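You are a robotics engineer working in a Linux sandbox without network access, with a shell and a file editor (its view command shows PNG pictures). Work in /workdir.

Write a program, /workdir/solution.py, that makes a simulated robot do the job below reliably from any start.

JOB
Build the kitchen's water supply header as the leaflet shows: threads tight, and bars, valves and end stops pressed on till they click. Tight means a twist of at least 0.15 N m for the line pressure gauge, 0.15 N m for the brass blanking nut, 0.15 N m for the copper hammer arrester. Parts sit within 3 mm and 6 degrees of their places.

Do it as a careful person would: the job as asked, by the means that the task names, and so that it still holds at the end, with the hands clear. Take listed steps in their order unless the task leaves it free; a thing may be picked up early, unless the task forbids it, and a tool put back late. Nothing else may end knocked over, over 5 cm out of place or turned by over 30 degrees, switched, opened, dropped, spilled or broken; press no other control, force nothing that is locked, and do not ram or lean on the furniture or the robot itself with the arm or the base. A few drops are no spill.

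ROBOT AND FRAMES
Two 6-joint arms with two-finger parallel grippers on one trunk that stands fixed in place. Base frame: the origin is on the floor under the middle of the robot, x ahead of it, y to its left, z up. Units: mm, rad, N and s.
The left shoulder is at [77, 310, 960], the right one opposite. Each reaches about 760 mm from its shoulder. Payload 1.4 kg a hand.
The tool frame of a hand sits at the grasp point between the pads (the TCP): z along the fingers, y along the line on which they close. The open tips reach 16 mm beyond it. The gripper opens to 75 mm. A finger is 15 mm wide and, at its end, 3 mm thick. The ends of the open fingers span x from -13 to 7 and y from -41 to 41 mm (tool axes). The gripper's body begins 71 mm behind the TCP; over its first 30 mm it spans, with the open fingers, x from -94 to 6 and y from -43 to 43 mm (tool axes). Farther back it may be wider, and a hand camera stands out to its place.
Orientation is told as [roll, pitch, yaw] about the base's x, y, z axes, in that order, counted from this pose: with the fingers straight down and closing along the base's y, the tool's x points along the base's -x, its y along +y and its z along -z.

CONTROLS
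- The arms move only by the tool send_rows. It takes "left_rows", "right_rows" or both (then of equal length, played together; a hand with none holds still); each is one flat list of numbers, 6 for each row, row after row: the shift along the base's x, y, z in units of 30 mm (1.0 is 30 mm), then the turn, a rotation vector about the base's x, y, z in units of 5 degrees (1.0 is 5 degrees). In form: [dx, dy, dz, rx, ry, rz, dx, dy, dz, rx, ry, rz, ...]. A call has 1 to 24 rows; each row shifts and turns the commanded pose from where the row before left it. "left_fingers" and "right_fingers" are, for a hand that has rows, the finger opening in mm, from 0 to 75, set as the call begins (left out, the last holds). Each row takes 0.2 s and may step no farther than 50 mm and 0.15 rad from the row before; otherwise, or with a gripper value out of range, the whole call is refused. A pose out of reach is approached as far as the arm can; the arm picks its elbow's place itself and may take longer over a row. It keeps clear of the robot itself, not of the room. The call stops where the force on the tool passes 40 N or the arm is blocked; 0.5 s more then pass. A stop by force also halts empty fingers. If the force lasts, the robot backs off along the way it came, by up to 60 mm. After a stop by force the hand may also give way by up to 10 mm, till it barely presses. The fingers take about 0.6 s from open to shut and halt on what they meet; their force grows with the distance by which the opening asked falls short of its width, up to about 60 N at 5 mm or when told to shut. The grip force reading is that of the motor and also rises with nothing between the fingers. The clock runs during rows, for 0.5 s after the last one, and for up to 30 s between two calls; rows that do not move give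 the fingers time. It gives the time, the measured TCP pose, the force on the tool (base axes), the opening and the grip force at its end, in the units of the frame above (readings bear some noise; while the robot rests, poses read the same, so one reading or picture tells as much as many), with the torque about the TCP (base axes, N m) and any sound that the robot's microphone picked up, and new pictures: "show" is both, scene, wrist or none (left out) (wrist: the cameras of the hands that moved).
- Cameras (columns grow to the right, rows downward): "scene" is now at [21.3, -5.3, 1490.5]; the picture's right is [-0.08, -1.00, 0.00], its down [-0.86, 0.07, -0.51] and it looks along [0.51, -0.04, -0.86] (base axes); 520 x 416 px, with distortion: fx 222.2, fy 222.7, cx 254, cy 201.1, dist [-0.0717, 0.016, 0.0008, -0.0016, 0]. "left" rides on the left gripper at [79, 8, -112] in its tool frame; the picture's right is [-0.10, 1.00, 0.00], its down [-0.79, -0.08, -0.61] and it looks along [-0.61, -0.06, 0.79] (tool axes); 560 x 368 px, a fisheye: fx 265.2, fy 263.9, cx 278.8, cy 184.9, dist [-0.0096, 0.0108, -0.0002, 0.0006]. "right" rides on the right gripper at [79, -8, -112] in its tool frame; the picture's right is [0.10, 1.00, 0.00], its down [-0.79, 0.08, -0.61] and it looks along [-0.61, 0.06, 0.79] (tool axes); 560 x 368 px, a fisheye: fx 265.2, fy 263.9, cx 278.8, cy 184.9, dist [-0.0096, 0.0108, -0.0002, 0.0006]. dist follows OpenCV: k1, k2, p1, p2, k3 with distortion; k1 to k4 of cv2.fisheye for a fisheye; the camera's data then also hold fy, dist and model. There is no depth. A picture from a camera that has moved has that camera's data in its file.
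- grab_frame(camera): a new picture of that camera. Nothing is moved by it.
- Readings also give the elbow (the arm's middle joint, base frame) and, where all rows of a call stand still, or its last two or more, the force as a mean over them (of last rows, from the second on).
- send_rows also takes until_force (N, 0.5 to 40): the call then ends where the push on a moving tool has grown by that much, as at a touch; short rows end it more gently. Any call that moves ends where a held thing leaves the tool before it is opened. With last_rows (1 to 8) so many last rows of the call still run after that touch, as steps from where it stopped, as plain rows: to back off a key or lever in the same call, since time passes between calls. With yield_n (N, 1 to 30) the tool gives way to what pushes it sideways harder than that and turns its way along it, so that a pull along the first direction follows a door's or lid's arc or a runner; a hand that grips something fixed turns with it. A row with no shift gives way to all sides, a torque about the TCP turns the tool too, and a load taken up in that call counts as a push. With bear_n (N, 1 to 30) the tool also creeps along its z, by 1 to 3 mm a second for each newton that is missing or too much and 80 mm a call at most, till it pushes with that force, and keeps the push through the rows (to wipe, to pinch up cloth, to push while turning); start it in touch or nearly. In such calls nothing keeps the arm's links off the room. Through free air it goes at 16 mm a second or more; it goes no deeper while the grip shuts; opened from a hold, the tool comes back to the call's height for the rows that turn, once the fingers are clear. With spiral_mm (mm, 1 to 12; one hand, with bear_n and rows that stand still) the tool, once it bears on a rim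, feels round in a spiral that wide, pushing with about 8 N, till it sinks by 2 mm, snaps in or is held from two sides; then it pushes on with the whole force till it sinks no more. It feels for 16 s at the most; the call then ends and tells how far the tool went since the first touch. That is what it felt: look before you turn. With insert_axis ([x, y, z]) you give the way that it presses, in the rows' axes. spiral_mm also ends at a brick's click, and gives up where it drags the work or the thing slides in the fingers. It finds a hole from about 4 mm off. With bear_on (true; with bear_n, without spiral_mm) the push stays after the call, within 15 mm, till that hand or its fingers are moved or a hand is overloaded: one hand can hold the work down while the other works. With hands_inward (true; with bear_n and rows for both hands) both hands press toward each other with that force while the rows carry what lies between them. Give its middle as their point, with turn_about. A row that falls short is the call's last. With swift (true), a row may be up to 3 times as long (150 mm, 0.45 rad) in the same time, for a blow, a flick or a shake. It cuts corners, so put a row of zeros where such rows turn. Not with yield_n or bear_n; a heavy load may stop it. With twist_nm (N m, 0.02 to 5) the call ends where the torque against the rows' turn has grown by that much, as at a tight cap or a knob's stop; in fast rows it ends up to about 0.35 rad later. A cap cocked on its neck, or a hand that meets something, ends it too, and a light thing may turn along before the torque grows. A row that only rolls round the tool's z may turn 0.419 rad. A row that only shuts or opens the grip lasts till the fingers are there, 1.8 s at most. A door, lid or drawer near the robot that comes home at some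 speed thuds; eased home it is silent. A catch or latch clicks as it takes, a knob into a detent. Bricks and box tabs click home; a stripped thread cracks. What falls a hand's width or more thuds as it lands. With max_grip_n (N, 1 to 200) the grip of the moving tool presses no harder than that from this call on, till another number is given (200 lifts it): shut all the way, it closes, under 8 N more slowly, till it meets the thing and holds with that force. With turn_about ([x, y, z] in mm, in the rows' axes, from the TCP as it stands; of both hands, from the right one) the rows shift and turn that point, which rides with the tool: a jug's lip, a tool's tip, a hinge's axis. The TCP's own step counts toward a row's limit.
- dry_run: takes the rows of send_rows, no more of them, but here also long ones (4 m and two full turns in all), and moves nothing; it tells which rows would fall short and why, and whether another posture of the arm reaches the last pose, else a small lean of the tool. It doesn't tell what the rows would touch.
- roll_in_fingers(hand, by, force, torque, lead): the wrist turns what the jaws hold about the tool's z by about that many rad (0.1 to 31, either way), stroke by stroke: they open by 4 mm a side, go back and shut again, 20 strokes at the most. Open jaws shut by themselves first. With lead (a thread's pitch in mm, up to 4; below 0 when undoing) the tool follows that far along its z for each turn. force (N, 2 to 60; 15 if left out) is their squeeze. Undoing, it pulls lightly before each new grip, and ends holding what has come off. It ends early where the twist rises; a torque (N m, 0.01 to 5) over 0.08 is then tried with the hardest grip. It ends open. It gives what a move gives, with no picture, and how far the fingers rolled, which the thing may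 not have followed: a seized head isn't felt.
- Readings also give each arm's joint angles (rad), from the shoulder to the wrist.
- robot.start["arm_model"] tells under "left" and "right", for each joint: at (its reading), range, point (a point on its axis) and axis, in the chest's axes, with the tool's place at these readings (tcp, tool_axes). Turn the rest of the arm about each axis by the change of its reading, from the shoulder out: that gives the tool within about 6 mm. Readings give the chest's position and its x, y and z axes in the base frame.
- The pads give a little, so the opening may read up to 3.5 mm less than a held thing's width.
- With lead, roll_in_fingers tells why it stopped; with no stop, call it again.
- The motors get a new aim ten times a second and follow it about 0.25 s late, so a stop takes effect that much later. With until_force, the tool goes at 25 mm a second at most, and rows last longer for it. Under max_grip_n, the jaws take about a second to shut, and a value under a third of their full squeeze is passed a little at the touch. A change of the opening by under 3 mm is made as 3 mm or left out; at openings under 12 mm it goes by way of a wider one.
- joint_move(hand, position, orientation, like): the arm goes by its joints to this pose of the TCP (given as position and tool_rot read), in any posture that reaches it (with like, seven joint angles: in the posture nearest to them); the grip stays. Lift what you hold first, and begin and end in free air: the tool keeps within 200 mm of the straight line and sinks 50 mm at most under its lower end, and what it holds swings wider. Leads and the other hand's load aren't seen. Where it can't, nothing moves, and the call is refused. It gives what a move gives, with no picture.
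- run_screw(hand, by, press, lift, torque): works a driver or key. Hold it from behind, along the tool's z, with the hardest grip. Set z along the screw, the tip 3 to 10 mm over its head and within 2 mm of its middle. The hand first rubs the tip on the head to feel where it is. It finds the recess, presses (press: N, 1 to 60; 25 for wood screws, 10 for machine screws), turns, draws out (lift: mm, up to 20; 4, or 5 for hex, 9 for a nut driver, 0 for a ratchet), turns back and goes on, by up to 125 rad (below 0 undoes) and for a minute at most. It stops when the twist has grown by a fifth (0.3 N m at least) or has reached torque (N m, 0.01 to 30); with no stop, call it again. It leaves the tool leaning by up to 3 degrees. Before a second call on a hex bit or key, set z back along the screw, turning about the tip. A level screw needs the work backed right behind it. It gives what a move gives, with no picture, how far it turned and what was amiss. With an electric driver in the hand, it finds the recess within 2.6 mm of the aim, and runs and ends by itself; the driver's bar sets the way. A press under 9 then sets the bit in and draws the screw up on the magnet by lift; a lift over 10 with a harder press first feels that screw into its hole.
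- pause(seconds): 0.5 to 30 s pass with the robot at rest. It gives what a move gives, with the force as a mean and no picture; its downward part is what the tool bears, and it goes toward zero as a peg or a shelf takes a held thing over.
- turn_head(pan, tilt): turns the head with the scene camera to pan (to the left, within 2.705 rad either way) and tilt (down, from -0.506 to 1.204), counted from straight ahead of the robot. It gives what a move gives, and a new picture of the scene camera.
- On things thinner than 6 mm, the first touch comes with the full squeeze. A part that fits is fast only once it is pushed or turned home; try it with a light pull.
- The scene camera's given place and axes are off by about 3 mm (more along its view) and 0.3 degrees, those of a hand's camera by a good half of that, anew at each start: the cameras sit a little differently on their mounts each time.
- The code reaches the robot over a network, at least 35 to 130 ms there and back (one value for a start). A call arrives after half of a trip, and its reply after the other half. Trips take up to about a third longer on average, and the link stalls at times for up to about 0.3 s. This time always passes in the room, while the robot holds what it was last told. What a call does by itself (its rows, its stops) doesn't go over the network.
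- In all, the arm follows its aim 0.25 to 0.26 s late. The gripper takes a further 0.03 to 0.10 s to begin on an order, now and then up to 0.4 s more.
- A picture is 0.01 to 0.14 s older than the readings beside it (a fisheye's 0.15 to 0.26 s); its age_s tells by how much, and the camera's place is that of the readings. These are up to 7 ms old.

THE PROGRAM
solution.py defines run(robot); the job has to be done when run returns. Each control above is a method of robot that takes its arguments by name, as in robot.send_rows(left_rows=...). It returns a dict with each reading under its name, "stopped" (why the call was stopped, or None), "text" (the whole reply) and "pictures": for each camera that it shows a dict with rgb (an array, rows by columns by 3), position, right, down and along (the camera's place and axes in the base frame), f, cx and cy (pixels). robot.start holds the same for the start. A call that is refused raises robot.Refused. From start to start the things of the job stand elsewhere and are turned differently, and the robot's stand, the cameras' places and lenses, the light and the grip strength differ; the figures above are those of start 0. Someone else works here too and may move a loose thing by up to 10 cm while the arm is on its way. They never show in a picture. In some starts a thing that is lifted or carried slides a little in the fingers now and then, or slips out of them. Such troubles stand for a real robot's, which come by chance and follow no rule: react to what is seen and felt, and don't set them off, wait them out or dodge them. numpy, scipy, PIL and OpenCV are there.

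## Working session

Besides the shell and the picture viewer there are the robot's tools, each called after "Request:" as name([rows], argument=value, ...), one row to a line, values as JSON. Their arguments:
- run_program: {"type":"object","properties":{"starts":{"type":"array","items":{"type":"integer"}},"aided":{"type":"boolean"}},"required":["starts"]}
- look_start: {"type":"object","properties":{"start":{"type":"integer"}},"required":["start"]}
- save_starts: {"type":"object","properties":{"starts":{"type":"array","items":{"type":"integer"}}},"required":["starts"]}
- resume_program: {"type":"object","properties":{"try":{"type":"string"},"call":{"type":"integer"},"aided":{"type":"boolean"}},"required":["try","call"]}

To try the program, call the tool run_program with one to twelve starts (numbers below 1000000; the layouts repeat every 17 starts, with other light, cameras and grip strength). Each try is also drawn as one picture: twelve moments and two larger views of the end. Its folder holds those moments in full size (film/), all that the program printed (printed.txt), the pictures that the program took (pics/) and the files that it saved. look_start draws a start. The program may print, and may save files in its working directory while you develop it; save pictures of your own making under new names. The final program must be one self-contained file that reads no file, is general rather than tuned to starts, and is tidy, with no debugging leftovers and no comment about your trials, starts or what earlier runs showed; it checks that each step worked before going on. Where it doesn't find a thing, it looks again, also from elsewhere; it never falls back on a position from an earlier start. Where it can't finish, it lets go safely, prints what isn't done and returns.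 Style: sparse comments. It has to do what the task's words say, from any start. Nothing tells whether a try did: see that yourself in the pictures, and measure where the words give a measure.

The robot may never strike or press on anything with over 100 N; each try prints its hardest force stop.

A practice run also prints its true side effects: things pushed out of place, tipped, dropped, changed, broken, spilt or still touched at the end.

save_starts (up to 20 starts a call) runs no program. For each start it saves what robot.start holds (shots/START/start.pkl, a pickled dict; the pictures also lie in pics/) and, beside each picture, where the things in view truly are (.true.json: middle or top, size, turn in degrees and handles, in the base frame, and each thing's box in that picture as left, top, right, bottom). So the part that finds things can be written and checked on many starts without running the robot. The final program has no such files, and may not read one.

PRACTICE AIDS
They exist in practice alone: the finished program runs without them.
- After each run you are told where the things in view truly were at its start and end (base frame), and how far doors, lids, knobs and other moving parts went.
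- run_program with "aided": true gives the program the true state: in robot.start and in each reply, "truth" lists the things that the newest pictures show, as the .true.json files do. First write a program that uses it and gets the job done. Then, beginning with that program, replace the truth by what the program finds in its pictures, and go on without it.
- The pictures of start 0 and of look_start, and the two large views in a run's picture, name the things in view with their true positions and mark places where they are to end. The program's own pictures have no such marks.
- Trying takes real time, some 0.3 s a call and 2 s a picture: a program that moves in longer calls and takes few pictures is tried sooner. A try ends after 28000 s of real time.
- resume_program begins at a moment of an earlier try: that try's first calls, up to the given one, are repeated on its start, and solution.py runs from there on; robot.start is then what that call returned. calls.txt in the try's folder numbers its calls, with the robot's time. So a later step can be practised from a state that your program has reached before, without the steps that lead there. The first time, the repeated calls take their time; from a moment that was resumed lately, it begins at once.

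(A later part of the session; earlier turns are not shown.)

```bash
cd /workdir; ls; ls runs | tail -20; wc -l src/*; cat solution.py; free -m
```

```text
build.py
dev
pics
runs
shots
solution.py
src
start0
up.py
v
032_start125
033_start128
034_start131
035_start136
035_start140
035_start141
035_start142
035_start145
035_start146
035_start148
035_start150
036_start154
036_start155
036_start157
036_start158
036_start159
036_start163
036_start165
036_start166
037_start163
   208 src/a_base.py
   233 src/b_shapes.py
   354 src/c_world.py
   342 src/d_arm.py
   191 src/e_plan.py
   423 src/f_work.py
   301 src/g_find.py
   187 src/h_job.py
  2239 total
import sys; sys.path.insert(0,'/workdir/dev')
from harness import *
def run(robot): full(robot,'036_start163/ck_18.pkl',most=9,until=2600)
               total        used        free      shared  buff/cache   available
Mem:            3984         263        3783          13         122        3721
Swap:              0           0           0
```

```bash
cd /workdir; cat src/e_plan.py
```

```text
# ---------------------------------------------------------------- choosing grasps

PINCH, SHALLOW_PINCH, TIP, NIP = np.array([[-1, 0, 8], [1, 0, 11.5], [1.5, 0, 16], [8, 0, 19]])
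YAWS = np.arange(36) * 10 * DEG
SPINS = np.array([upright(0, yaw) for yaw in YAWS])
TURNED = (np.arange(36)[:, None] + np.arange(36)) % 36
WIDTHS = dict(bar=15.4, nut=27, gauge=49.2, arrester=24.6, valve=26, pipe=15.4, stop=24.6)
HEIGHTS = dict(nut=(14, 17, 20), gauge=(39, 43), arrester=(45, 60, 75), valve=(40, 46, 52), pipe=(52, 60, 68), stop=(16, 20))
LYING_HEIGHTS = dict(nut=(11.5, 14, 17), gauge=(39, 43), arrester=(45, 60), valve=(2, 15, 29, 40, 46, 53.6, 56), pipe=(20, 37, 52, 60), stop=(13, 16, 20))
THREADED, KEYED = ("nut", "gauge", "arrester"), ("bar", "valve")


def stands(T):
    return T[2, 2] > 0.95


def lies(T):
    return abs(T[2, 2]) < 0.7


def spin_between(A, B):
    """The turn about a thing's axis that brings one grasp of it nearest to another."""
    M = B[:3, :3] @ A[:3, :3].T
    return upright(0, np.arctan2(M[1, 0] - M[0, 1], M[0, 0] + M[1, 1]))


def would_roll(thing, T):
    """A valve that lies free rolls till its lever is level or lower."""
    return thing.kind == "valve" and not thing.holder and lies(T) and 0.15 < T[2, 0] < 0.75


def end_over_end(thing, T):
    return T @ pose(EZ * 2 * thing.shape.middle[2], rot(EX * np.pi))


def span(thing, grasp):
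    """How wide a thing is between the pads: across it, or from end to end."""
    return 2 * thing.shape.middle[2] if abs(grasp[2, 1]) > 0.8 else WIDTHS[thing.kind]


def hides_lever(arm, thing, grasps, degrees):
    """Only from the front does the hand's camera tell well how a valve's lever is turned."""
    return (thing.kind == "valve") & (unit((grasps @ arm.given_mount)[..., :2, 3])[..., 0] < np.cos(degrees * DEG))


def pinch_points(thing, standing):
    """Where the pads may take a thing, and what speaks against each place."""
    if thing.kind == "bar":
        return [((PORTS[i], 0, 41), 0) for i in (1, 2) if FITTINGS[thing.colour][i] == "valve"]
    if standing:
        return [((0, 0, z), 0.25 * i * i) for i, z in enumerate(HEIGHTS[thing.kind])]
    return [((0, 0, z), float(not 3 < z < 2 * thing.shape.middle[2] - 3)) for z in LYING_HEIGHTS[thing.kind]]


def over_stroke(costs, steps):
    """The worst cost on a clockwise stroke of so many yaw steps."""
    return costs[..., (np.arange(36)[:, None] - np.arange(steps + 1)) % 36].max(-1)


def best(costs):
    return np.unravel_index(costs.argmin(), costs.shape)


class Grasps:
    """The ways to hold a thing, each at all yaws around it, with a cost for each."""

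    def __init__(self, thing, standing):
        tilts = np.arange(0, 76, 5) if standing else np.arange(-180, 180, 7.5)
        pinches = [(PINCH, 0)] + [(SHALLOW_PINCH, 1 if standing else 2)] * (not standing or thing.kind in ("nut", "stop"))
        ways = [(pose(point) @ SPINS @ tool_pose(0, 0, tilt * DEG) @ pose(-pinch), cost + more)
                for point, cost in pinch_points(thing, standing) for pinch, more in pinches for tilt in tilts]
        if not standing and thing.kind in ("valve", "stop", "nut"):
            ways += [(pose(EZ * thing.shape.middle[2]) @ SPINS @ pose(R=rot(EX * way * np.pi / 2) @ FINGERS_DOWN) @ pose(-pinch), 1 + more)
                     for way in (1, -1) for pinch, more in pinches + [(TIP, 6), (NIP, 12)]]
        self.poses = np.array([poses for poses, _ in ways])
        self.widths = np.array([span(thing, G) for G in self.poses[:, 0]])
        hands = {width: [hand_shape(width + spare) for spare in (5, 16)] for width in set(self.widths)}
        room = np.array([np.min([hand.distance((thing.shape.skin - G[:, None, :3, 3]) @ G[:, :3, :3]) for hand in hands[width]], (0, 2))
                         for G, width in zip(self.poses, self.widths)])
        self.base = np.where(room > 0.3, np.array([cost for _, cost in ways])[:, None], np.inf)

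    def around(self, arm, T, relief):
        """What speaks against each grasp of a thing at this pose, from the reach and the room there."""
        tools = T @ self.poses
        tilt, lean = np.arccos(np.clip(-tools[..., 2, 2], -1, 1)), abs(tools[..., 2, 1])
        ease, room, able = np.zeros(tilt.shape), np.zeros(tilt.shape), (tilt < 76 * DEG) & (lean < 0.45)
        ease[able] = np.minimum(arm.ease(tools[able]), arm.ease(pose(EZ * 35) @ tools[able]) + 2)
        for width in set(self.widths):
            able = (ease > 1) & (self.widths == width)[:, None]
            room[able] = arm.room(tools[able], relief, hand_points(width + 7, arm.sign))
        awkward = 0.2 * tilt ** 2 + 8 * lean ** 2
        awkward += 30 * sum(norm((tools - barred) * [50, 50, 50, 1], axis=(-2, -1)) < 22 for barred in arm.barred)
        with np.errstate(divide="ignore"):
            return (5 / np.maximum(ease - 1, 0)) ** 2 + (4 / np.maximum(room, 0)) ** 2 + awkward


class Leg:
    """One trip of a thing in one hand; it ends at the thing's place or at a rest on the way."""

    def __init__(self, cost, start, arm, grasp, end, final):
        self.cost, self.start, self.arm, self.grasp, self.end, self.final = cost, start, arm, grasp, end, final


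def rests(thing, board, relief, any_way):
    """Free places on the bench where a thing can be left for a new grasp, each with a cost for every spin about its axis."""
    def free(poses, footprint):
        points = np.array([apply(T, footprint) for T in poses])
        x, y, _ = np.moveaxis(points - board.p, -1, 0)
        clear = (relief.over(points)[..., -1] < board.p[2] - 16) & (x > -228) & (abs(y) < 530)
        return list(itertools.compress(poses, clear.all(1)))

    def thinned(poses, count):
        return poses[::len(poses) // count + 1]

    if thing.kind == "bar":
        poses = [upright(board.p + [x, y, -18], yaw) for x in (-205, -170, -135, -70) for y in range(-510, 511, 60) for yaw in YAWS[::3]]
        return [(T, np.where(YAWS > 0, np.inf, 0)) for T in thinned(free(poses, thing.shape.skin), 60)]
    poses = [upright(board.p + [x, y, -18]) for x in (-150, -190) for y in range(-160, 161, 40)]
    spots = free(poses, RING * WIDTHS[thing.kind] * 0.7)
    if not any_way:
        return [(T, np.zeros(36)) for T in spots]
    found = [(T, np.zeros(36)) for T in thinned(spots, 6)]
    if thing.kind in ("valve", "stop", "nut", "gauge") and thing.T[2, 2] < -0.7:
        found += [(end_over_end(thing, T), np.zeros(36)) for T in thinned(spots, 4)]
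    on_side = pose(EZ * WIDTHS[thing.kind] / 2, rot(EY * np.pi / 2)) @ pose(-EZ * thing.shape.middle[2])
    for spot, yaw in itertools.product(thinned(free(poses, RING * thing.shape.reach), 3), YAWS[::3]):
        T = spot @ upright(0, yaw) @ on_side
        rolls = (abs((T @ SPINS)[:, 2, 0] + 0.17) > 0.2) & (thing.kind == "valve")
        found.append((T, np.where(rolls, np.inf, 1 + np.sin(yaw) ** 2)))
    return found


def first_leg(arms, thing, starts, grasps, goal, board, relief, toll):
    """The first trip on the cheapest way from one of the starts to the goal, by rests that each cost a toll."""
    def costs(T):
        return np.array([grasps.around(arm, T, relief) for arm in arms], np.float32)

    taking, stations = np.array([grasps.base + costs(T) for T in starts]), []
    spins = np.where((YAWS > 0) & (thing.kind in KEYED), np.inf, 0)
    eyes = (goal @ grasps.poses @ arms[0].given_mount)[..., :3, 3]
    blind = 30 * hides_lever(arms[0], thing, grasps.poses, 44) + 1.5 * relief.hides(apply(goal, EZ * 22), eyes)
    ends = [(goal, over_stroke(costs(goal), 3 * (thing.kind in THREADED)) + blind, spins)]
    for count in range(5):
        onward = np.min([(table[..., TURNED[:, left < np.inf]] + left[left < np.inf]).min(-1, initial=np.inf)
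                         for _, table, left in ends], 0)
        if count == 4 or (taking + onward).min() < 1 + toll * (count + 1):
            break
        stations = stations or [(T, costs(T), extra) for T, extra in rests(thing, board, relief, not stands(thing.T))]
        leaving = (grasps.base + onward).astype(np.float32)
        useful = np.isfinite(leaving).any(-1)
        ends[1:] = [(T, table, toll + extra + (table[useful][:, TURNED] + leaving[useful][:, None]).min((0, 2), initial=np.inf))
                    for T, table, extra in stations]
    start, a, n, i = best(taking + onward)
    end, spin = best(np.array([table[a, n, TURNED[i]] + left for _, table, left in ends]))
    return Leg((taking + onward).min(), starts[start], arms[a], grasps.poses[n, i], ends[end][0] @ SPINS[spin], end == 0)


def better_spots(arms, thing, grasps, board, relief):
    """The free shifts along the ground that bring a thing to where it can be gripped; the best first."""
    middle, skin, found = apply(thing.T, thing.shape.middle), apply(thing.T, thing.shape.skin), []
    for way in RING:
        level = bottom = skin[:, 2].min()
        for length in range(5, 116, 5):
            ground = relief.over(0.6 * skin + 0.4 * middle + way * length)[:, 0].max()
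            if ground > level + 4 or (middle + way * length - board.p)[0] < -190:
                break
            level = min(level, ground)
            if length in (25, 60, 115):
                T = shifted(thing.T, way * length + EZ * (level - bottom))
                found.append((min((grasps.base + grasps.around(arm, T, relief)).min() for arm in arms) + length / 40, way * length))
    return [shift for cost, shift in sorted(found, key=lambda spot: spot[0]) if cost < np.inf]


def raking(arms, thing, shift, relief, relief_without):
    """The cost, the arm and the pose behind a thing from which shut fingers best give it this shift."""
    middle, skin, way = apply(thing.T, thing.shape.middle), apply(thing.T, thing.shape.skin), unit(shift)
    behind = middle - way * ((middle - skin) @ way).max()
    places = np.array(list(itertools.product((7, 12, 18, 26), (-4, 0, 4))))
    turns = np.array([tool_pose(0, yaw, tilt * DEG) @ pose(R=rot(EX * lean * DEG)) @ pose(-TIP)
                      for yaw in YAWS[::2] for tilt in range(-48, 73, 12) for lean in range(-45, 46, 15)])
    starts = np.concatenate([pose(behind - way * back + EZ * up) @ turns for back, up in places])
    choices = []
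    for arm in arms:
        hand = hand_points(7, arm.sign)
        leeway = np.min([arm.ease(pose(step) @ starts) for step in (0, shift, EZ * 25)], 0)
        for step, around in [(0, relief)] + [(part * shift, relief_without) for part in np.linspace(1, 0.1, 10)]:
            able = leeway > 1
            leeway[able] = np.minimum(leeway[able], arm.room(pose(step) @ starts[able], around, hand))
        costs = np.where(leeway > 1, 30 / np.maximum(leeway, 1) + np.repeat(places @ [0.2, 0.3], len(turns)) + 2 * starts[:, 2, 2], np.inf)
        choices.append((costs.min(), arm, starts[costs.argmin()]))
    return min(choices, key=lambda choice: choice[0])
```

```bash
cd /workdir; cat src/f_work.py
```

```text
# ---------------------------------------------------------------- handling

# How far over its seat a part first meets its mate, and below what height it has surely slipped in.
MATES = dict(bar=(21, 17), valve=(18, 14.8), pipe=(21.5, 16), stop=(18, 13.5),
             nut=(11.4, 9.9), gauge=(11.4, 9.9), arrester=(11.4, 9.9))
PITCH = 1.5
SEAT_OVER_VALVE = dict(pipe=36.5, stop=93.5)
# Where a mate may lie from the aim: along the line of sight, which a picture tells least well, and across it.
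MISSES = np.array(list(itertools.product(np.arange(-15, 16) * 0.3, np.arange(-7, 8) * 0.3)))


class Lost(Trouble):
    """A thing isn't where it was thought to be."""

    def __init__(self, thing, how):
        super().__init__(f"the {thing.name} {how}")
        self.thing = thing


def orbit(T, centre, angle, step=8):
    count = int(abs(angle) / DEG / step + 0.99)
    return [upright(centre, a) @ pose(-centre) @ T for a in np.linspace(0, angle, count + 1)[1:]]


def downward(forces):
    return -np.outer(forces, np.eye(6)[2])


def offsets(thing, seat):
    """Where a part's foot, or both ends of a bar, lie from the seat."""
    points = np.outer((-120, 120) if thing.kind == "bar" else 0, EX)
    return apply(inverse(seat) @ thing.T, points) - points


def height_over(thing, seat):
    return offsets(thing, seat)[:, 2].max()


def mated(thing, seat):
    play = dict(bar=6, pipe=5, stop=10).get(thing.kind, 4)
    return (stands(thing.T) and norm(offsets(thing, seat)[:, :2], axis=1).max() < play
            and height_over(thing, seat) < MATES[thing.kind][1])


def is_tight(twists):
    """Whether these twists beyond the free run, in N m, end well over what is asked."""
    return any(len(twists) >= count and np.mean(twists[-count:]) > least and twists[-1] > least
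               for count, least in ((1, 0.4), (3, 0.27), (6, 0.19)))


def resting_doubts(thing):
    if thing.kind == "bar":
        return [spread([1, 1, 0.3], 0.3), spread([4, 4, 2], 2)]
    if abs(thing.T[2, 2]) > 0.95:
        return [spread([1, 1, 0.2], [0.3, 0.3, 2]), spread([4, 4, 1], [3, 3, 15])]
    arm = lever(-thing.T[:3, :3] @ thing.shape.middle)
    return [arm @ doubt @ arm.T for doubt in (spread([1, 1, 0.3], 2), spread([4, 4, 2], 8))]


def grip_doubt(arm, thing, slide, pivot, across):
    """A thing in the fingers may slide along the pads and pivot between them, but hardly move across them."""
    M = lever(thing.p - apply(arm.T, PINCH)) @ both(arm.T[:3, :3])
    return M @ spread([slide, across, slide], [across, pivot, across]) @ M.T


class Hands(Rig):
    def __init__(self, robot):
        super().__init__(robot)
        self.known_grasps, self.unknown_ends = {}, set()
        self.taken_from = self.planned_grasp = None

    @property
    def board(self):
        return self.world.things[0]

    def go_home(self, arm):
        if norm(arm.T[:3, 3] - arm.home[:3, 3]) > 30:
            arm.go(arm.home, self.relief())

    def clear_for(self, arm):
        self.go_home(self.left if arm is self.right else self.right)

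    def respin(self, thing, angle):
        turn = both(thing.T[:3, :3])
        self.rehome(thing, thing.holder, turn @ spread(0.2, [0.3, 0.3, 5]) @ turn.T)
        thing.frame.value = thing.frame.value @ upright(0, angle)

    def spot(self, shot, thing, doubts):
        """Tells if a shot shows a thing within one of these doubts about its pose, and learns from it."""
        frame, fits = thing.frame, []
        spins = (0, 20, 40) if thing.kind in THREADED else (0,)
        for (level, doubt), spin in itertools.product(enumerate(doubts), spins):
            thing.frame = frame
            self.rehome(thing, thing.holder, doubt)
            if spin:
                self.respin(thing, spin * DEG)
            found = self.world.match([shot], [thing], (6, 3, 1.5) if level else (3, 1.5))
            fits.append((quality(found) - 0.05 * level - 0.02 * (spin > 0), thing.frame, found))
            if spin == spins[-1] and max(quality(fit[2]) for fit in fits) > 0.58:
                break
        _, thing.frame, found = max(fits, key=lambda fit: fit[0])
        if quality(found) > 0.38:
            self.world.accept(found)
        else:
            thing.frame = frame
        self.trace("spot", thing, [round(100 * quality(fit[2])) for fit in fits])
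        return quality(found) > 0.38

    def find_lever(self, shot, thing):
        """Turns a valve about its axis where a shot shows its lever elsewhere, or none where it is expected."""
        T, scenery, spins, scores = thing.frame.value, self.world.scenery(shot), np.arange(-1, 89) * 4 * DEG, []
        for spin in spins:
            thing.frame.value = T @ upright(0, spin)
            scores.append(Outline(shot, thing, scenery, 2).blackness() if spin == 0 or not would_roll(thing, thing.T) else -3)
        thing.frame.value, present = T, max(scores[:3])
        self.trace("lever", thing, spins[np.argmax(scores)] / DEG, max(scores), present)
        if max(scores) > present + 4 and (max(scores) > 6 or present < -3.5):
            self.respin(thing, spins[np.argmax(scores)])
            self.world.accept(self.world.match([shot], [thing], (3, 1.5)))

    def get_bearings(self, shot, near):
        """Learns from the things around. Where they fit badly, the arm has strayed from its model and is placed anew."""
        arm, world = shot.arm, self.world
        found, base = world.match([shot], near), arm.base
        if quality(found) < 0.52:
            arm.base = world.add(Frame(base.value), spread(4, 0.1), [(base, np.eye(6))])
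            again = world.match([shot], near, (6, 3, 1.5))
            self.trace("bearings", arm, round(100 * quality(found)), round(100 * quality(again)), sum(s.count for s in again))
            if quality(again) > max(quality(found) + 0.1, 0.5):
                found = again
            else:
                arm.base = base
        world.accept([s for s in found if s.held > 0.4 * s.count])

    def look(self, arm, doubts):
        """Takes a picture of the things that are in doubt and of what stands around. Tells if it shows the first."""
        shot = self.shoot(arm)
        self.get_bearings(shot, [t for t in self.world.things if t not in doubts and norm(t.p - arm.T[:3, 3]) < 200 + t.shape.reach])
        seen = [self.spot(shot, thing, levels) for thing, levels in doubts.items()]
        for thing in itertools.compress(doubts, seen):
            if thing.kind == "valve":
                self.find_lever(shot, thing)
        self.settle()
        self.shown(shot, list(doubts))
        return seen[0]

    def grasps(self, thing):
        key = thing.name, stands(thing.T)
        if key not in self.known_grasps:
            self.known_grasps[key] = Grasps(thing, key[1])
        return self.known_grasps[key]

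    def plan(self, thing, goal, toll=2):
        starts = [thing.T]
        if not stands(thing.T) and (thing in self.unknown_ends):
            starts.append(end_over_end(thing, thing.T))
        return first_leg(self.arms, thing, starts, self.grasps(thing), goal, self.board, self.relief([thing]), toll)

    def swap_ends(self, thing):
        self.attach(thing, thing, end_over_end(thing, thing.T), spread(0.1, 0.1))

    def opening(self, arm, thing, poses):
        """The finger gap that leaves the most room around a thing."""
        relief, width = self.relief([thing]), span(thing, inverse(thing.T) @ poses[0])
        spares = np.array([7, 10, 14, 18, 24, 30][:6 if stands(thing.T) else 4])
        fingers = [hand_points(width + spare, arm.sign)[:FINGER_POINTS] for spare in spares]
        room = np.minimum(spares / 2, [relief.clearance(carried(np.array(poses), points)).min() + 2 for points in fingers])
        return min(75, width + spares[np.argmax(room + spares / 100)])

    def reach(self, arm, thing, grasp, gap):
        """Brings the open fingers around a thing, if a look from above it finds it in place."""
        self.clear_for(arm)
        relief, tool = self.relief(), thing.T @ grasp
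        top = apply(thing.T, thing.shape.corners)[:, 2].max() - apply(tool, PINCH)[2]
        way = np.array(arm.way_out(tool, relief, arm.skin(gap), 3)[:max(4, int(top / 9) + 5)])
        arm.go(way[-1], relief, gap)
        if not self.look(arm, {thing: resting_doubts(thing)}):
            raise Lost(thing, "isn't where it was")
        if thing.kind not in KEYED or thing.kind == "valve" and lies(thing.T):
            grasp = spin_between(grasp, inverse(thing.T) @ tool) @ grasp
        way = [shifted(thing.T @ grasp, T[:3, 3] - tool[:3, 3]) for T in way[::-1]]
        tool = way[-1]
        if self.leeway(arm, tool, [thing]) < -1:
            raise Trouble(f"the {thing.name} has to be taken another way")
        way = [T for T in way if arm.ease(T) > -3]
        arm.play_path(subdivide([arm.T, way[0]], 12, 6) + way[1:], rest=1, free=True)
        if not (arm.creep(tool, 1.4, point=PINCH) or arm.creep(tool, 2.2, 1, PINCH)):
            arm.barred.append(tool)
            self.withdraw(arm, arm.T)
            raise Trouble(f"something is in the way at the {thing.name}")

    def take(self, arm, thing, grasp):
        self.reach(arm, thing, grasp, self.opening(arm, thing, [thing.T @ grasp]))
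        arm.set_fingers(0)
        self.taken_from, self.planned_grasp = thing.T, grasp
        doubt = grip_doubt(arm, thing, 0.3, 0.5, 1.2) if stands(thing.T) else grip_doubt(arm, thing, 1, 2, 2)
        self.rehome(thing, arm, doubt + spread(0.01, [0.01, 0.01, 1.5]))
        self.check_grip(arm)

    def rake(self, thing):
        """Draws a thing that is hard to grip where it is to a better spot, if there is a way to."""
        relief, without = self.relief(), self.relief([thing])
        for shift in better_spots(self.arms, thing, self.grasps(thing), self.board, without):
            cost, arm, start = raking(self.arms, thing, shift, relief, without)
            if cost == np.inf:
                continue
            self.trace("rake", thing, arm.side, cost, shift, start[:3, 3], start[:3, 2], start[:3, 1])
            self.reach(arm, thing, inverse(thing.T) @ start, 0)
            start = arm.T
            for T in subdivide([start, shifted(start, shift + 5 * unit(shift))], 20, 5):
                arm.follow([T], mm=5)
                if norm(arm.T[:3, 3] - T[:3, 3]) > 9:
                    break
            self.attach(thing, thing, shifted(thing.T, (arm.T - start)[:3, 3] * [1, 1, 0]), spread(1, 1))
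            self.withdraw(arm, shifted(arm.T, -4 * unit(shift)))
            raise Lost(thing, "had to be raked to another spot")

    def check_grip(self, arm):
        thing = arm.load
        if arm.gap < min(WIDTHS[thing.kind], span(thing, inverse(thing.frame.value))) - 7:
            self.rehome(thing, None, spread(1, 1))
            raise Lost(thing, "isn't in the fingers")

    def check_load(self, arm, others=()):
        self.check_grip(arm)
        thing = arm.load
        doubts = [grip_doubt(arm, thing, *level) for level in ((0.4, 0.5, 0.2), (5, 3, 0.7), (12, 12, 3))]
        if not self.look(arm, {thing: doubts, **dict(others)}):
            raise Trouble(f"the {thing.name} can't be made out in the fingers")

    def leaning(self, mate, seat):
        """The doubts about a pipe under an end stop's seat. Its lean is judged afresh at each look."""
        if mate.kind != "pipe":
            return {}
        foot = shifted(seat, EZ * (SEAT_OVER_VALVE["pipe"] - SEAT_OVER_VALVE["stop"]))
        self.attach(mate, self.board, foot, spread(0.3, 0.1))
        return {mate: [spread(0.1, [1.5, 1.5, 1]), spread(0.3, [4, 4, 1])]}

    def release(self, arm, T):
        """Takes the force off the held thing, lets go of it and rises clear."""
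        thing = arm.load
        arm.push(T, [0, 0, -WEIGHTS[thing.kind]], 2 + int(abs(arm.wrench[2]) / 5))
        gap = self.opening(arm, thing, [T])
        self.rehome(thing, None, spread(0.7, 1))
        arm.wrench = np.zeros(6)
        arm.set_fingers(gap)
        self.withdraw(arm, T)

    def withdraw(self, arm, T):
        way = arm.way_out(T, self.relief(), arm.skin(), 3)
        arm.play_path(way[1:] or way, rest=1, free=True)

    def holding(self, arm, T, height=0.0, aside=0.0):
        """The tool's pose that puts the held thing at this pose, or over it; a round thing may end turned."""
        grasp = inverse(arm.load.frame.value)
        if arm.load.kind not in KEYED:
            grasp = spin_between(grasp, self.planned_grasp) @ grasp
        return shifted(T, EZ * height + aside) @ grasp

    def leeway(self, arm, tools, without=()):
        """The lesser of the joints' ease and of the room around the hand, at each of these poses."""
        return np.minimum(arm.ease(tools), arm.room(tools, self.relief(without), hand_points(arm.gap + 7 * arm.shut, arm.sign)))

    def set_down(self, arm, T):
        thing = arm.load
        arm.go(self.holding(arm, T, 14), self.relief())
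        self.check_load(arm)
        if self.leeway(arm, self.holding(arm, T, 3)) < 0:
            raise Trouble(f"the {thing.name} sits badly in the fingers")
        self.land(arm, T)

    def land(self, arm, T):
        thing = arm.load
        arm.follow([self.holding(arm, T, 4)], mm=4, free=True)
        arm.play_path([self.holding(arm, T, h) for h in (2, 0, -1, -1)], downward([0, 0, 1, 2]))
        self.release(arm, self.holding(arm, T))
        T = T @ spin_between(inverse(thing.T), inverse(T))
        T = shifted(T, (apply(thing.T, thing.shape.middle) - apply(T, thing.shape.middle)) * [1, 1, 0])
        self.attach(thing, self.board, T, spread([1.2, 1.2, 0.4], [0.2, 0.2, 2]))
        if not self.look(arm, {thing: resting_doubts(thing)}):
            raise Lost(thing, "didn't stay where it was put")

    def put_away(self, arm):
        """Sets the held thing down wherever the present grip allows."""
        thing = arm.load
        choices = rests(thing, self.board, self.relief(), True) + [(self.taken_from, np.where(YAWS > 0, np.inf, 20))]
        poses = np.array([T @ SPINS for T, _ in choices]).reshape(-1, 4, 4)
        tools = poses @ self.holding(arm, np.eye(4))
        costs = np.ravel([extra for _, extra in choices]) + 30 / np.maximum(self.leeway(arm, tools), 0.01) + tools[:, 2, 2]
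        arm.go(self.holding(arm, poses[costs.argmin()], 14), self.relief())
        self.land(arm, poses[costs.argmin()])

    def descend(self, arm, T):
        """Comes straight down to where the held thing should meet its mate, and bears on it lightly."""
        arm.follow([shifted(T, EZ * 4)], mm=4, free=True)
        arm.creep(shifted(T, EZ * 4), point=arm.load.frame.value[:3, 3])
        if arm.load.kind == "bar":
            depths, forces = (-1.5, 1, 3, 5, 8, 10), (0, 0, 0.5, 1, 1, 1)
        else:
            depths, forces = (-1.5, 1, 1, 1, 1, 1), (0, 0, 1, 2.5, 4, 4)
        arm.play_path([shifted(T, -EZ * depth) for depth in depths], downward(forces), rest=1)

    def lower(self, arm, place, mate):
        """Brings the held thing down on its mate, trying the likeliest spots till it slips in."""
        thing = arm.load
        lip, hover = MATES[thing.kind][0], 20 if thing.kind == "stop" else 11
        chances = np.exp(-0.5 * norm(MISSES / [1.6, 0.8], axis=1) ** 1.5)
        arm.go(self.holding(arm, place(), lip + hover), self.relief())
        for _ in range(14):
            self.check_load(arm, self.leaning(mate, place()))
            if self.leeway(arm, self.holding(arm, place(), 3)) < 0 or hides_lever(arm, thing, inverse(thing.frame.value), 62):
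                raise Trouble(f"the {thing.name} sits badly in the fingers")
            sight = unit(thing.p - arm.stance.carry(arm.mount)[0][:3, 3])
            axes = rot(EZ * heading(sight))[:, :2]
            lean = (apply(mate.T, 2 * mate.shape.middle) - place()[:3, 3]) @ axes * [0, mate.kind == "pipe"]
            T = self.holding(arm, place(), lip, axes @ (MISSES[chances.argmax()] + lean))
            self.descend(arm, T)
            self.trace("lower", thing, _, axes @ (MISSES[chances.argmax()] + lean), difference(thing.T, place()))
            self.check_load(arm)
            self.trace("lower", thing, _, axes @ (MISSES[chances.argmax()] + lean), difference(thing.T, place()))
            if mated(thing, place()):
                return
            # A picture tells the distance of a held thing poorly; the height at which it met the rim tells it better.
            error = lip + 0.4 - height_over(thing, place())
            if thing.kind != "bar" and 0.8 < abs(error) < 6:
                shift = 0.7 * error * sight / min(sight[2], -0.4)
                thing.frame.value = shifted(thing.frame.value, shift @ arm.T[:3, :3])
            landed = (thing.p - place()[:3, 3]) @ axes - lean
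            chances *= 1 - 0.7 * np.exp(-0.5 * norm(MISSES - landed, axis=1) ** 2)
            arm.push(T, [0, 0, 0], 2)
            arm.follow([shifted(T, EZ * hover)], mm=6, free=True, rest=1)
        raise Trouble(f"the {thing.name} doesn't go in")

    def press(self, arm, place):
        """Pushes the held thing home, harder and harder till it clicks; a pipe only has to reach its stop."""
        thing, loose = arm.load, False
        if thing.kind == "bar" and thing not in self.clicked:
            arm.follow([self.holding(arm, place(), 8)], mm=4, free=True)
            self.check_load(arm)
            arm.creep(self.holding(arm, place(), 7), 1.0, point=thing.frame.value[:3, 3])
        T = self.holding(arm, place())
        try:
            for force in (4, 9, 14, 19, 24, 28, 32):
                path = blend(arm.T, T, 3) + [T] * 2 if force == 4 else [T] * 3
                forces = np.linspace(-arm.wrench[2], force, len(path) + 1)[1:] if force > 4 else (1, 1, 1, 2.5, 4)
                arm.play_path(path, downward(forces), rest=1)
                self.trace("press", thing, force, arm.force, difference(thing.T, place()))
                height = height_over(thing, place())
                loose |= force == 9 and thing.kind == "valve" and height < 2.5
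                if thing in self.clicked or thing.kind == "pipe" and force >= 9 or loose and force >= 19:
                    break
                if height < -10:
                    raise Trouble(f"the {thing.name} has missed its seat")
        except Stopped as stop:
            print(f"pressing the {thing.name}: {stop}")
        self.check_grip(arm)
        self.release(arm, T)

    def catch_thread(self, arm, place):
        """Gives the held part a first turn while bearing on it."""
        path = np.array(orbit(self.holding(arm, place(), height_over(arm.load, place())), place()[:3, 3], -60 * DEG, 6))
        path = path[:max(2, np.cumprod(self.leeway(arm, path) > 1.5).sum())]
        arm.play_path(path, downward([4] * len(path)))
        self.check_load(arm)
        self.release(arm, path[-1])

    def best_stroke(self, thing, seat):
        grasps, relief, choices = self.grasps(thing), self.relief([thing]), []
        for arm in self.arms:
            costs = grasps.base + np.maximum(*(grasps.around(arm, upright(p), relief) for p in (thing.p, seat[:3, 3])))
            for steps in (3, 4, 6, 9, 12):
                stroke = over_stroke(costs, steps)
                choices.append((stroke.min() + 20 / steps, arm, grasps.poses[best(stroke)], YAWS[steps]))
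        return min(choices, key=lambda choice: choice[0])[1:]

    def stroke(self, arm, start, centre, angle, twists, free_twist):
        """Grips and turns clockwise, noting the twist. Once the free twist is given, it goes in short pieces and ends where it is tight."""
        arm.set_fingers(0)
        path = orbit(start, centre, -angle, 8 if free_twist is None else 4)
        for piece in [[start] + path] if free_twist is None else [path[i:i + 2] for i in range(0, len(path), 2)]:
            arm.play_path(piece, downward([3] * len(piece)))
            twists.append(arm.torque[2] + cross(arm.T[:3, 3] - centre, arm.force)[2] / 1000)
            self.trace("turn", arm, difference(arm.T, piece[-1]), arm.torque[2] * 10, twists[-1] * 10, arm.force, arm.gap)
            if free_twist is not None and is_tight(np.array(twists) - free_twist):
                return piece[-1], True
        return path[-1], False

    def screw(self, thing, place):
        """Turns a part that has caught its thread, stroke by stroke, till it is tight twice in a row."""
        arm, grasp, angle = self.best_stroke(thing, place())
        height = height_over(thing, place())
        start = pose(place()[:3, 3] + EZ * height) @ grasp
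        gap = self.opening(arm, thing, orbit(start, place()[:3, 3], -angle))
        self.trace("stroke", thing, arm.side, apply(grasp, PINCH), angle / DEG, gap)
        self.reach(arm, thing, inverse(thing.T) @ start, gap)
        free, last, lowest, idle, was_tight = [0.08], [], np.inf, 0, False
        for count in itertools.count(1):
            centre = place()[:3, 3]
            start = pose(centre + EZ * max(height, 0)) @ grasp
            arm.creep(start, 3, point=PINCH)
            if height < 1:
                end, tight = self.stroke(arm, start, centre, angle, last, min(np.median(free), 0.15))
            else:
                end, tight = self.stroke(arm, start, centre, angle, free, None)
            turned = wrap(heading(start[:3, 1]) - heading(end[:3, 1]))
            arm.push(end, [0, 0, 0], 1, fingers=gap)
            arm.play_path([end] + orbit(end, centre, turned), rest=1, free=True)
            height, idle = height - PITCH * turned / (2 * np.pi), idle + turned
            thing.frame.value = upright([*thing.p[:2], centre[2] + height], heading(thing.T[:3, 0]) - turned)
            if count % 4 == 0 or height < 1.5:
                doubts = [spread([0.3, 0.3, 1], [1, 1, 15]), spread(2, [3, 3, 20])]
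                if not self.look(arm, {thing: doubts}) or not mated(thing, place()):
                    raise Lost(thing, "has left its thread")
                height = height_over(thing, place())
                if height < lowest - 0.5:
                    lowest, idle = height, 0
            self.trace("screw", thing, count, height, int(tight), idle / DEG, np.median(free) * 10)
            if tight and was_tight or idle > 3.2 * np.pi:
                break
            was_tight = tight
        self.withdraw(arm, start)
        if height > 1.2:
            raise Trouble(f"the {thing.name} doesn't run down its thread")
```

```bash
cd /workdir; cat src/h_job.py
```

```text
# ---------------------------------------------------------------- the job

OUTLETS = (("red", 1), ("red", 0), ("blue", 1), ("blue", 2), ("blue", 0))
STEPS = ([("bar", "red", None), ("bar", "blue", None), ("nut", "red", 2), ("gauge", "blue", 3)]
         + [("valve", *outlet) for outlet in OUTLETS] + [("arrester", "red", 3)]
         + [(kind, *outlet) for kind in ("pipe", "stop") for outlet in OUTLETS])
ATTEMPTS = 10
DOUBTS_ON_MATE = dict(bar=spread([0.8, 0.8, 1], 0.4), valve=spread([0.4, 0.4, 1], [0.7, 0.7, 3]),
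                      pipe=spread([0.3, 0.3, 0.4], [0.6, 0.6, 5]), stop=spread([2, 2, 0.7], [2, 2, 5]))


def part_for(step):
    kind, row, _ = step
    return kind, row if kind in ("bar", "valve", "pipe") else ""


def describe(step):
    kind, row, port = step
    return f"the {row} bar" if port is None else f"the {kind} at port {port + 1} of the {row} bar"


class Job(Finder):
    def __init__(self, robot):
        super().__init__(robot)
        self.parts, self.fitted = [], {}

    def take_stock(self):
        shots = self.survey()
        self.parts = [t for t in self.world.things if t.kind not in FLATS]
        missing = [part_for(step) for step in STEPS]
        for thing in self.parts:
            missing.remove((thing.kind, thing.colour))
        # Parts with colours of their own come first, so that their brass isn't taken for the nut or a stop.
        for part in sorted(missing, key=lambda part: ("bar", "arrester", "gauge", "valve", "pipe", "nut", "stop").index(part[0])):
            self.parts.append(new_thing(*part))
            try:
                self.find(self.parts[-1], shots)
            except Trouble as trouble:
                self.recover(trouble)
        self.settle()

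    def mate(self, step):
        kind, row, port = step
        if kind == "bar":
            return self.board
        return self.fitted[dict(pipe=("valve", row, port), stop=("pipe", row, port)).get(kind, ("bar", row, None))]

    def seat(self, step):
        kind, row, port = step
        if kind == "bar":
            return self.board.T @ upright([ROW if row == "red" else -ROW, 0, 8.4], -np.pi / 2)
        if kind in SEAT_OVER_VALVE:
            return upright(apply(self.fitted["valve", row, port].T, EZ * SEAT_OVER_VALVE[kind]))
        return self.mate(step).T @ upright([PORTS[port], 0, 27.8], -np.pi / 2)

    def in_place(self, thing, seat):
        off, turn = offsets(thing, seat), rotvec((inverse(seat) @ thing.T)[:3, :3])
        self.trace("check", thing, off, turn / DEG)
        if thing.kind == "pipe":
            return mated(thing, seat) and off[0, 2] < 3
        return (norm(off[:, :2], axis=1).max() < 2.7 and off[:, 2].max() < (2.8 if thing in self.clicked else 1.8)
                and angle_between(thing.T[:3, 2], EZ) < 5.5 * DEG and (thing.kind == "stop" or abs(turn[2]) < 5 * DEG))

    def choose(self, step):
        """The loose part for this step that is the easiest to bring."""
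        loose = [t for t in self.parts if (t.kind, t.colour) == part_for(step) and t not in self.fitted.values()]
        known = [t for t in loose if t in self.world.things]
        handy = [t for t in known if stands(t.T)] or known or loose[:1]
        return handy[0] if len(handy) == 1 else min(handy, key=lambda t: self.plan(t, self.seat(step)).cost)

    def fetch(self, thing, step):
        """Takes a part in a grip that suits its seat. Gives the arm, and the place as it is known at any time."""
        for toll in (2, 3, 4, 6, 8, 12, 16, 24):
            leg = self.plan(thing, self.seat(step), toll)
            self.trace("leg", thing, leg)
            if leg.cost > 70:
                self.rake(thing)
            if leg.cost == np.inf:
                break
            if leg.start[:3, 2] @ thing.T[:3, 2] < 0:
                self.swap_ends(thing)
            end, seat = leg.end, self.seat(step)
            self.take(leg.arm, thing, leg.grasp)
            if thing.kind == "valve" and not leg.final and not lies(end):
                end = end @ spin_between(inverse(thing.frame.value), leg.grasp)
            if leg.final:
                return leg.arm, lambda: self.seat(step) @ inverse(seat) @ end
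            self.set_down(leg.arm, end)
        raise Trouble(f"there is no way to take the {thing.name}")

    def push_on(self, thing, step):
        started = mated(thing, self.seat(step))
        if not started:
            self.clicked.discard(thing)
        arm, place = self.fetch(thing, step)
        if not started:
            self.lower(arm, place, self.mate(step))
        self.press(arm, place)
        self.attach(thing, self.mate(step), place(), DOUBTS_ON_MATE[thing.kind])
        doubts = [spread(0.1, 0.1), spread([2, 2, 5], 1 if thing.kind in ("bar", "pipe") else 4)]
        if not self.look(arm, {thing: doubts, **self.leaning(self.mate(step), place())}):
            raise Lost(thing, "didn't stay on")
        if not self.in_place(thing, self.seat(step)):
            raise Trouble(f"the {thing.name} isn't home")
        if thing.kind == "pipe":
            self.attach(thing, self.mate(step), place(), DOUBTS_ON_MATE["pipe"])
        if thing.kind != "pipe" and thing not in self.clicked:
            # A valve looks alike at both ends, but the wrong one slides home without a click.
            if thing.kind == "valve":
                self.swap_ends(thing)
                self.unknown_ends.discard(thing)
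            raise Trouble(f"the {thing.name} hasn't clicked")

    def screw_on(self, thing, step):
        if not mated(thing, self.seat(step)):
            arm, place = self.fetch(thing, step)
            self.lower(arm, place, self.mate(step))
            self.catch_thread(arm, place)
        self.screw(thing, lambda: self.seat(step))

    def empty_hand(self, arm):
        if arm.load:
            arm.set_fingers(0)
            self.check_grip(arm)
            self.put_away(arm)
        elif arm.shut:
            self.let_go(arm)

    def let_go(self, arm):
        if arm.load:
            self.rehome(arm.load, None, spread(2, 3))
        arm.set_fingers(arm.gap + 10)
        self.withdraw(arm, arm.T)

    def recover(self, trouble, tries=3):
        """Gets both hands empty and clear."""
        print(trouble)
        if isinstance(trouble, Lost) and trouble.thing in self.world.things:
            self.world.things.remove(trouble.thing)
        try:
            for arm in self.arms:
                if tries:
                    self.empty_hand(arm)
                elif arm.shut:
                    self.let_go(arm)
        except Trouble as further:
            if tries:
                self.recover(further, tries - 1)

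    def mount(self, step):
        thing, vain_searches = self.choose(step), 0
        for _ in range(ATTEMPTS):
            try:
                if thing not in self.world.things:
                    self.find(thing)
                    if self.plan(thing, self.seat(step)).cost > 40:
                        thing = self.choose(step)
                (self.screw_on if thing.kind in THREADED else self.push_on)(thing, step)
                self.fitted[step] = thing
                return
            except Trouble as trouble:
                self.recover(trouble)
            vain_searches += not thing.frame
            if vain_searches == 2:
                break
        raise Trouble(f"{describe(step)} won't go on")

    def stand_back(self):
        for arm in self.arms:
            try:
                self.go_home(arm)
            except Trouble as trouble:
                print(trouble)


def run(robot):
    job = Job(robot)
    try:
        job.take_stock()
        for step in STEPS:
            job.mount(step)
    except Exception as trouble:
        job.recover(trouble)
    if job.world.things:
        job.stand_back()
    left = [describe(step) for step in STEPS if step not in job.fitted]
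    print("Not done: " + ", ".join(left) if left else "The header is built.")
```

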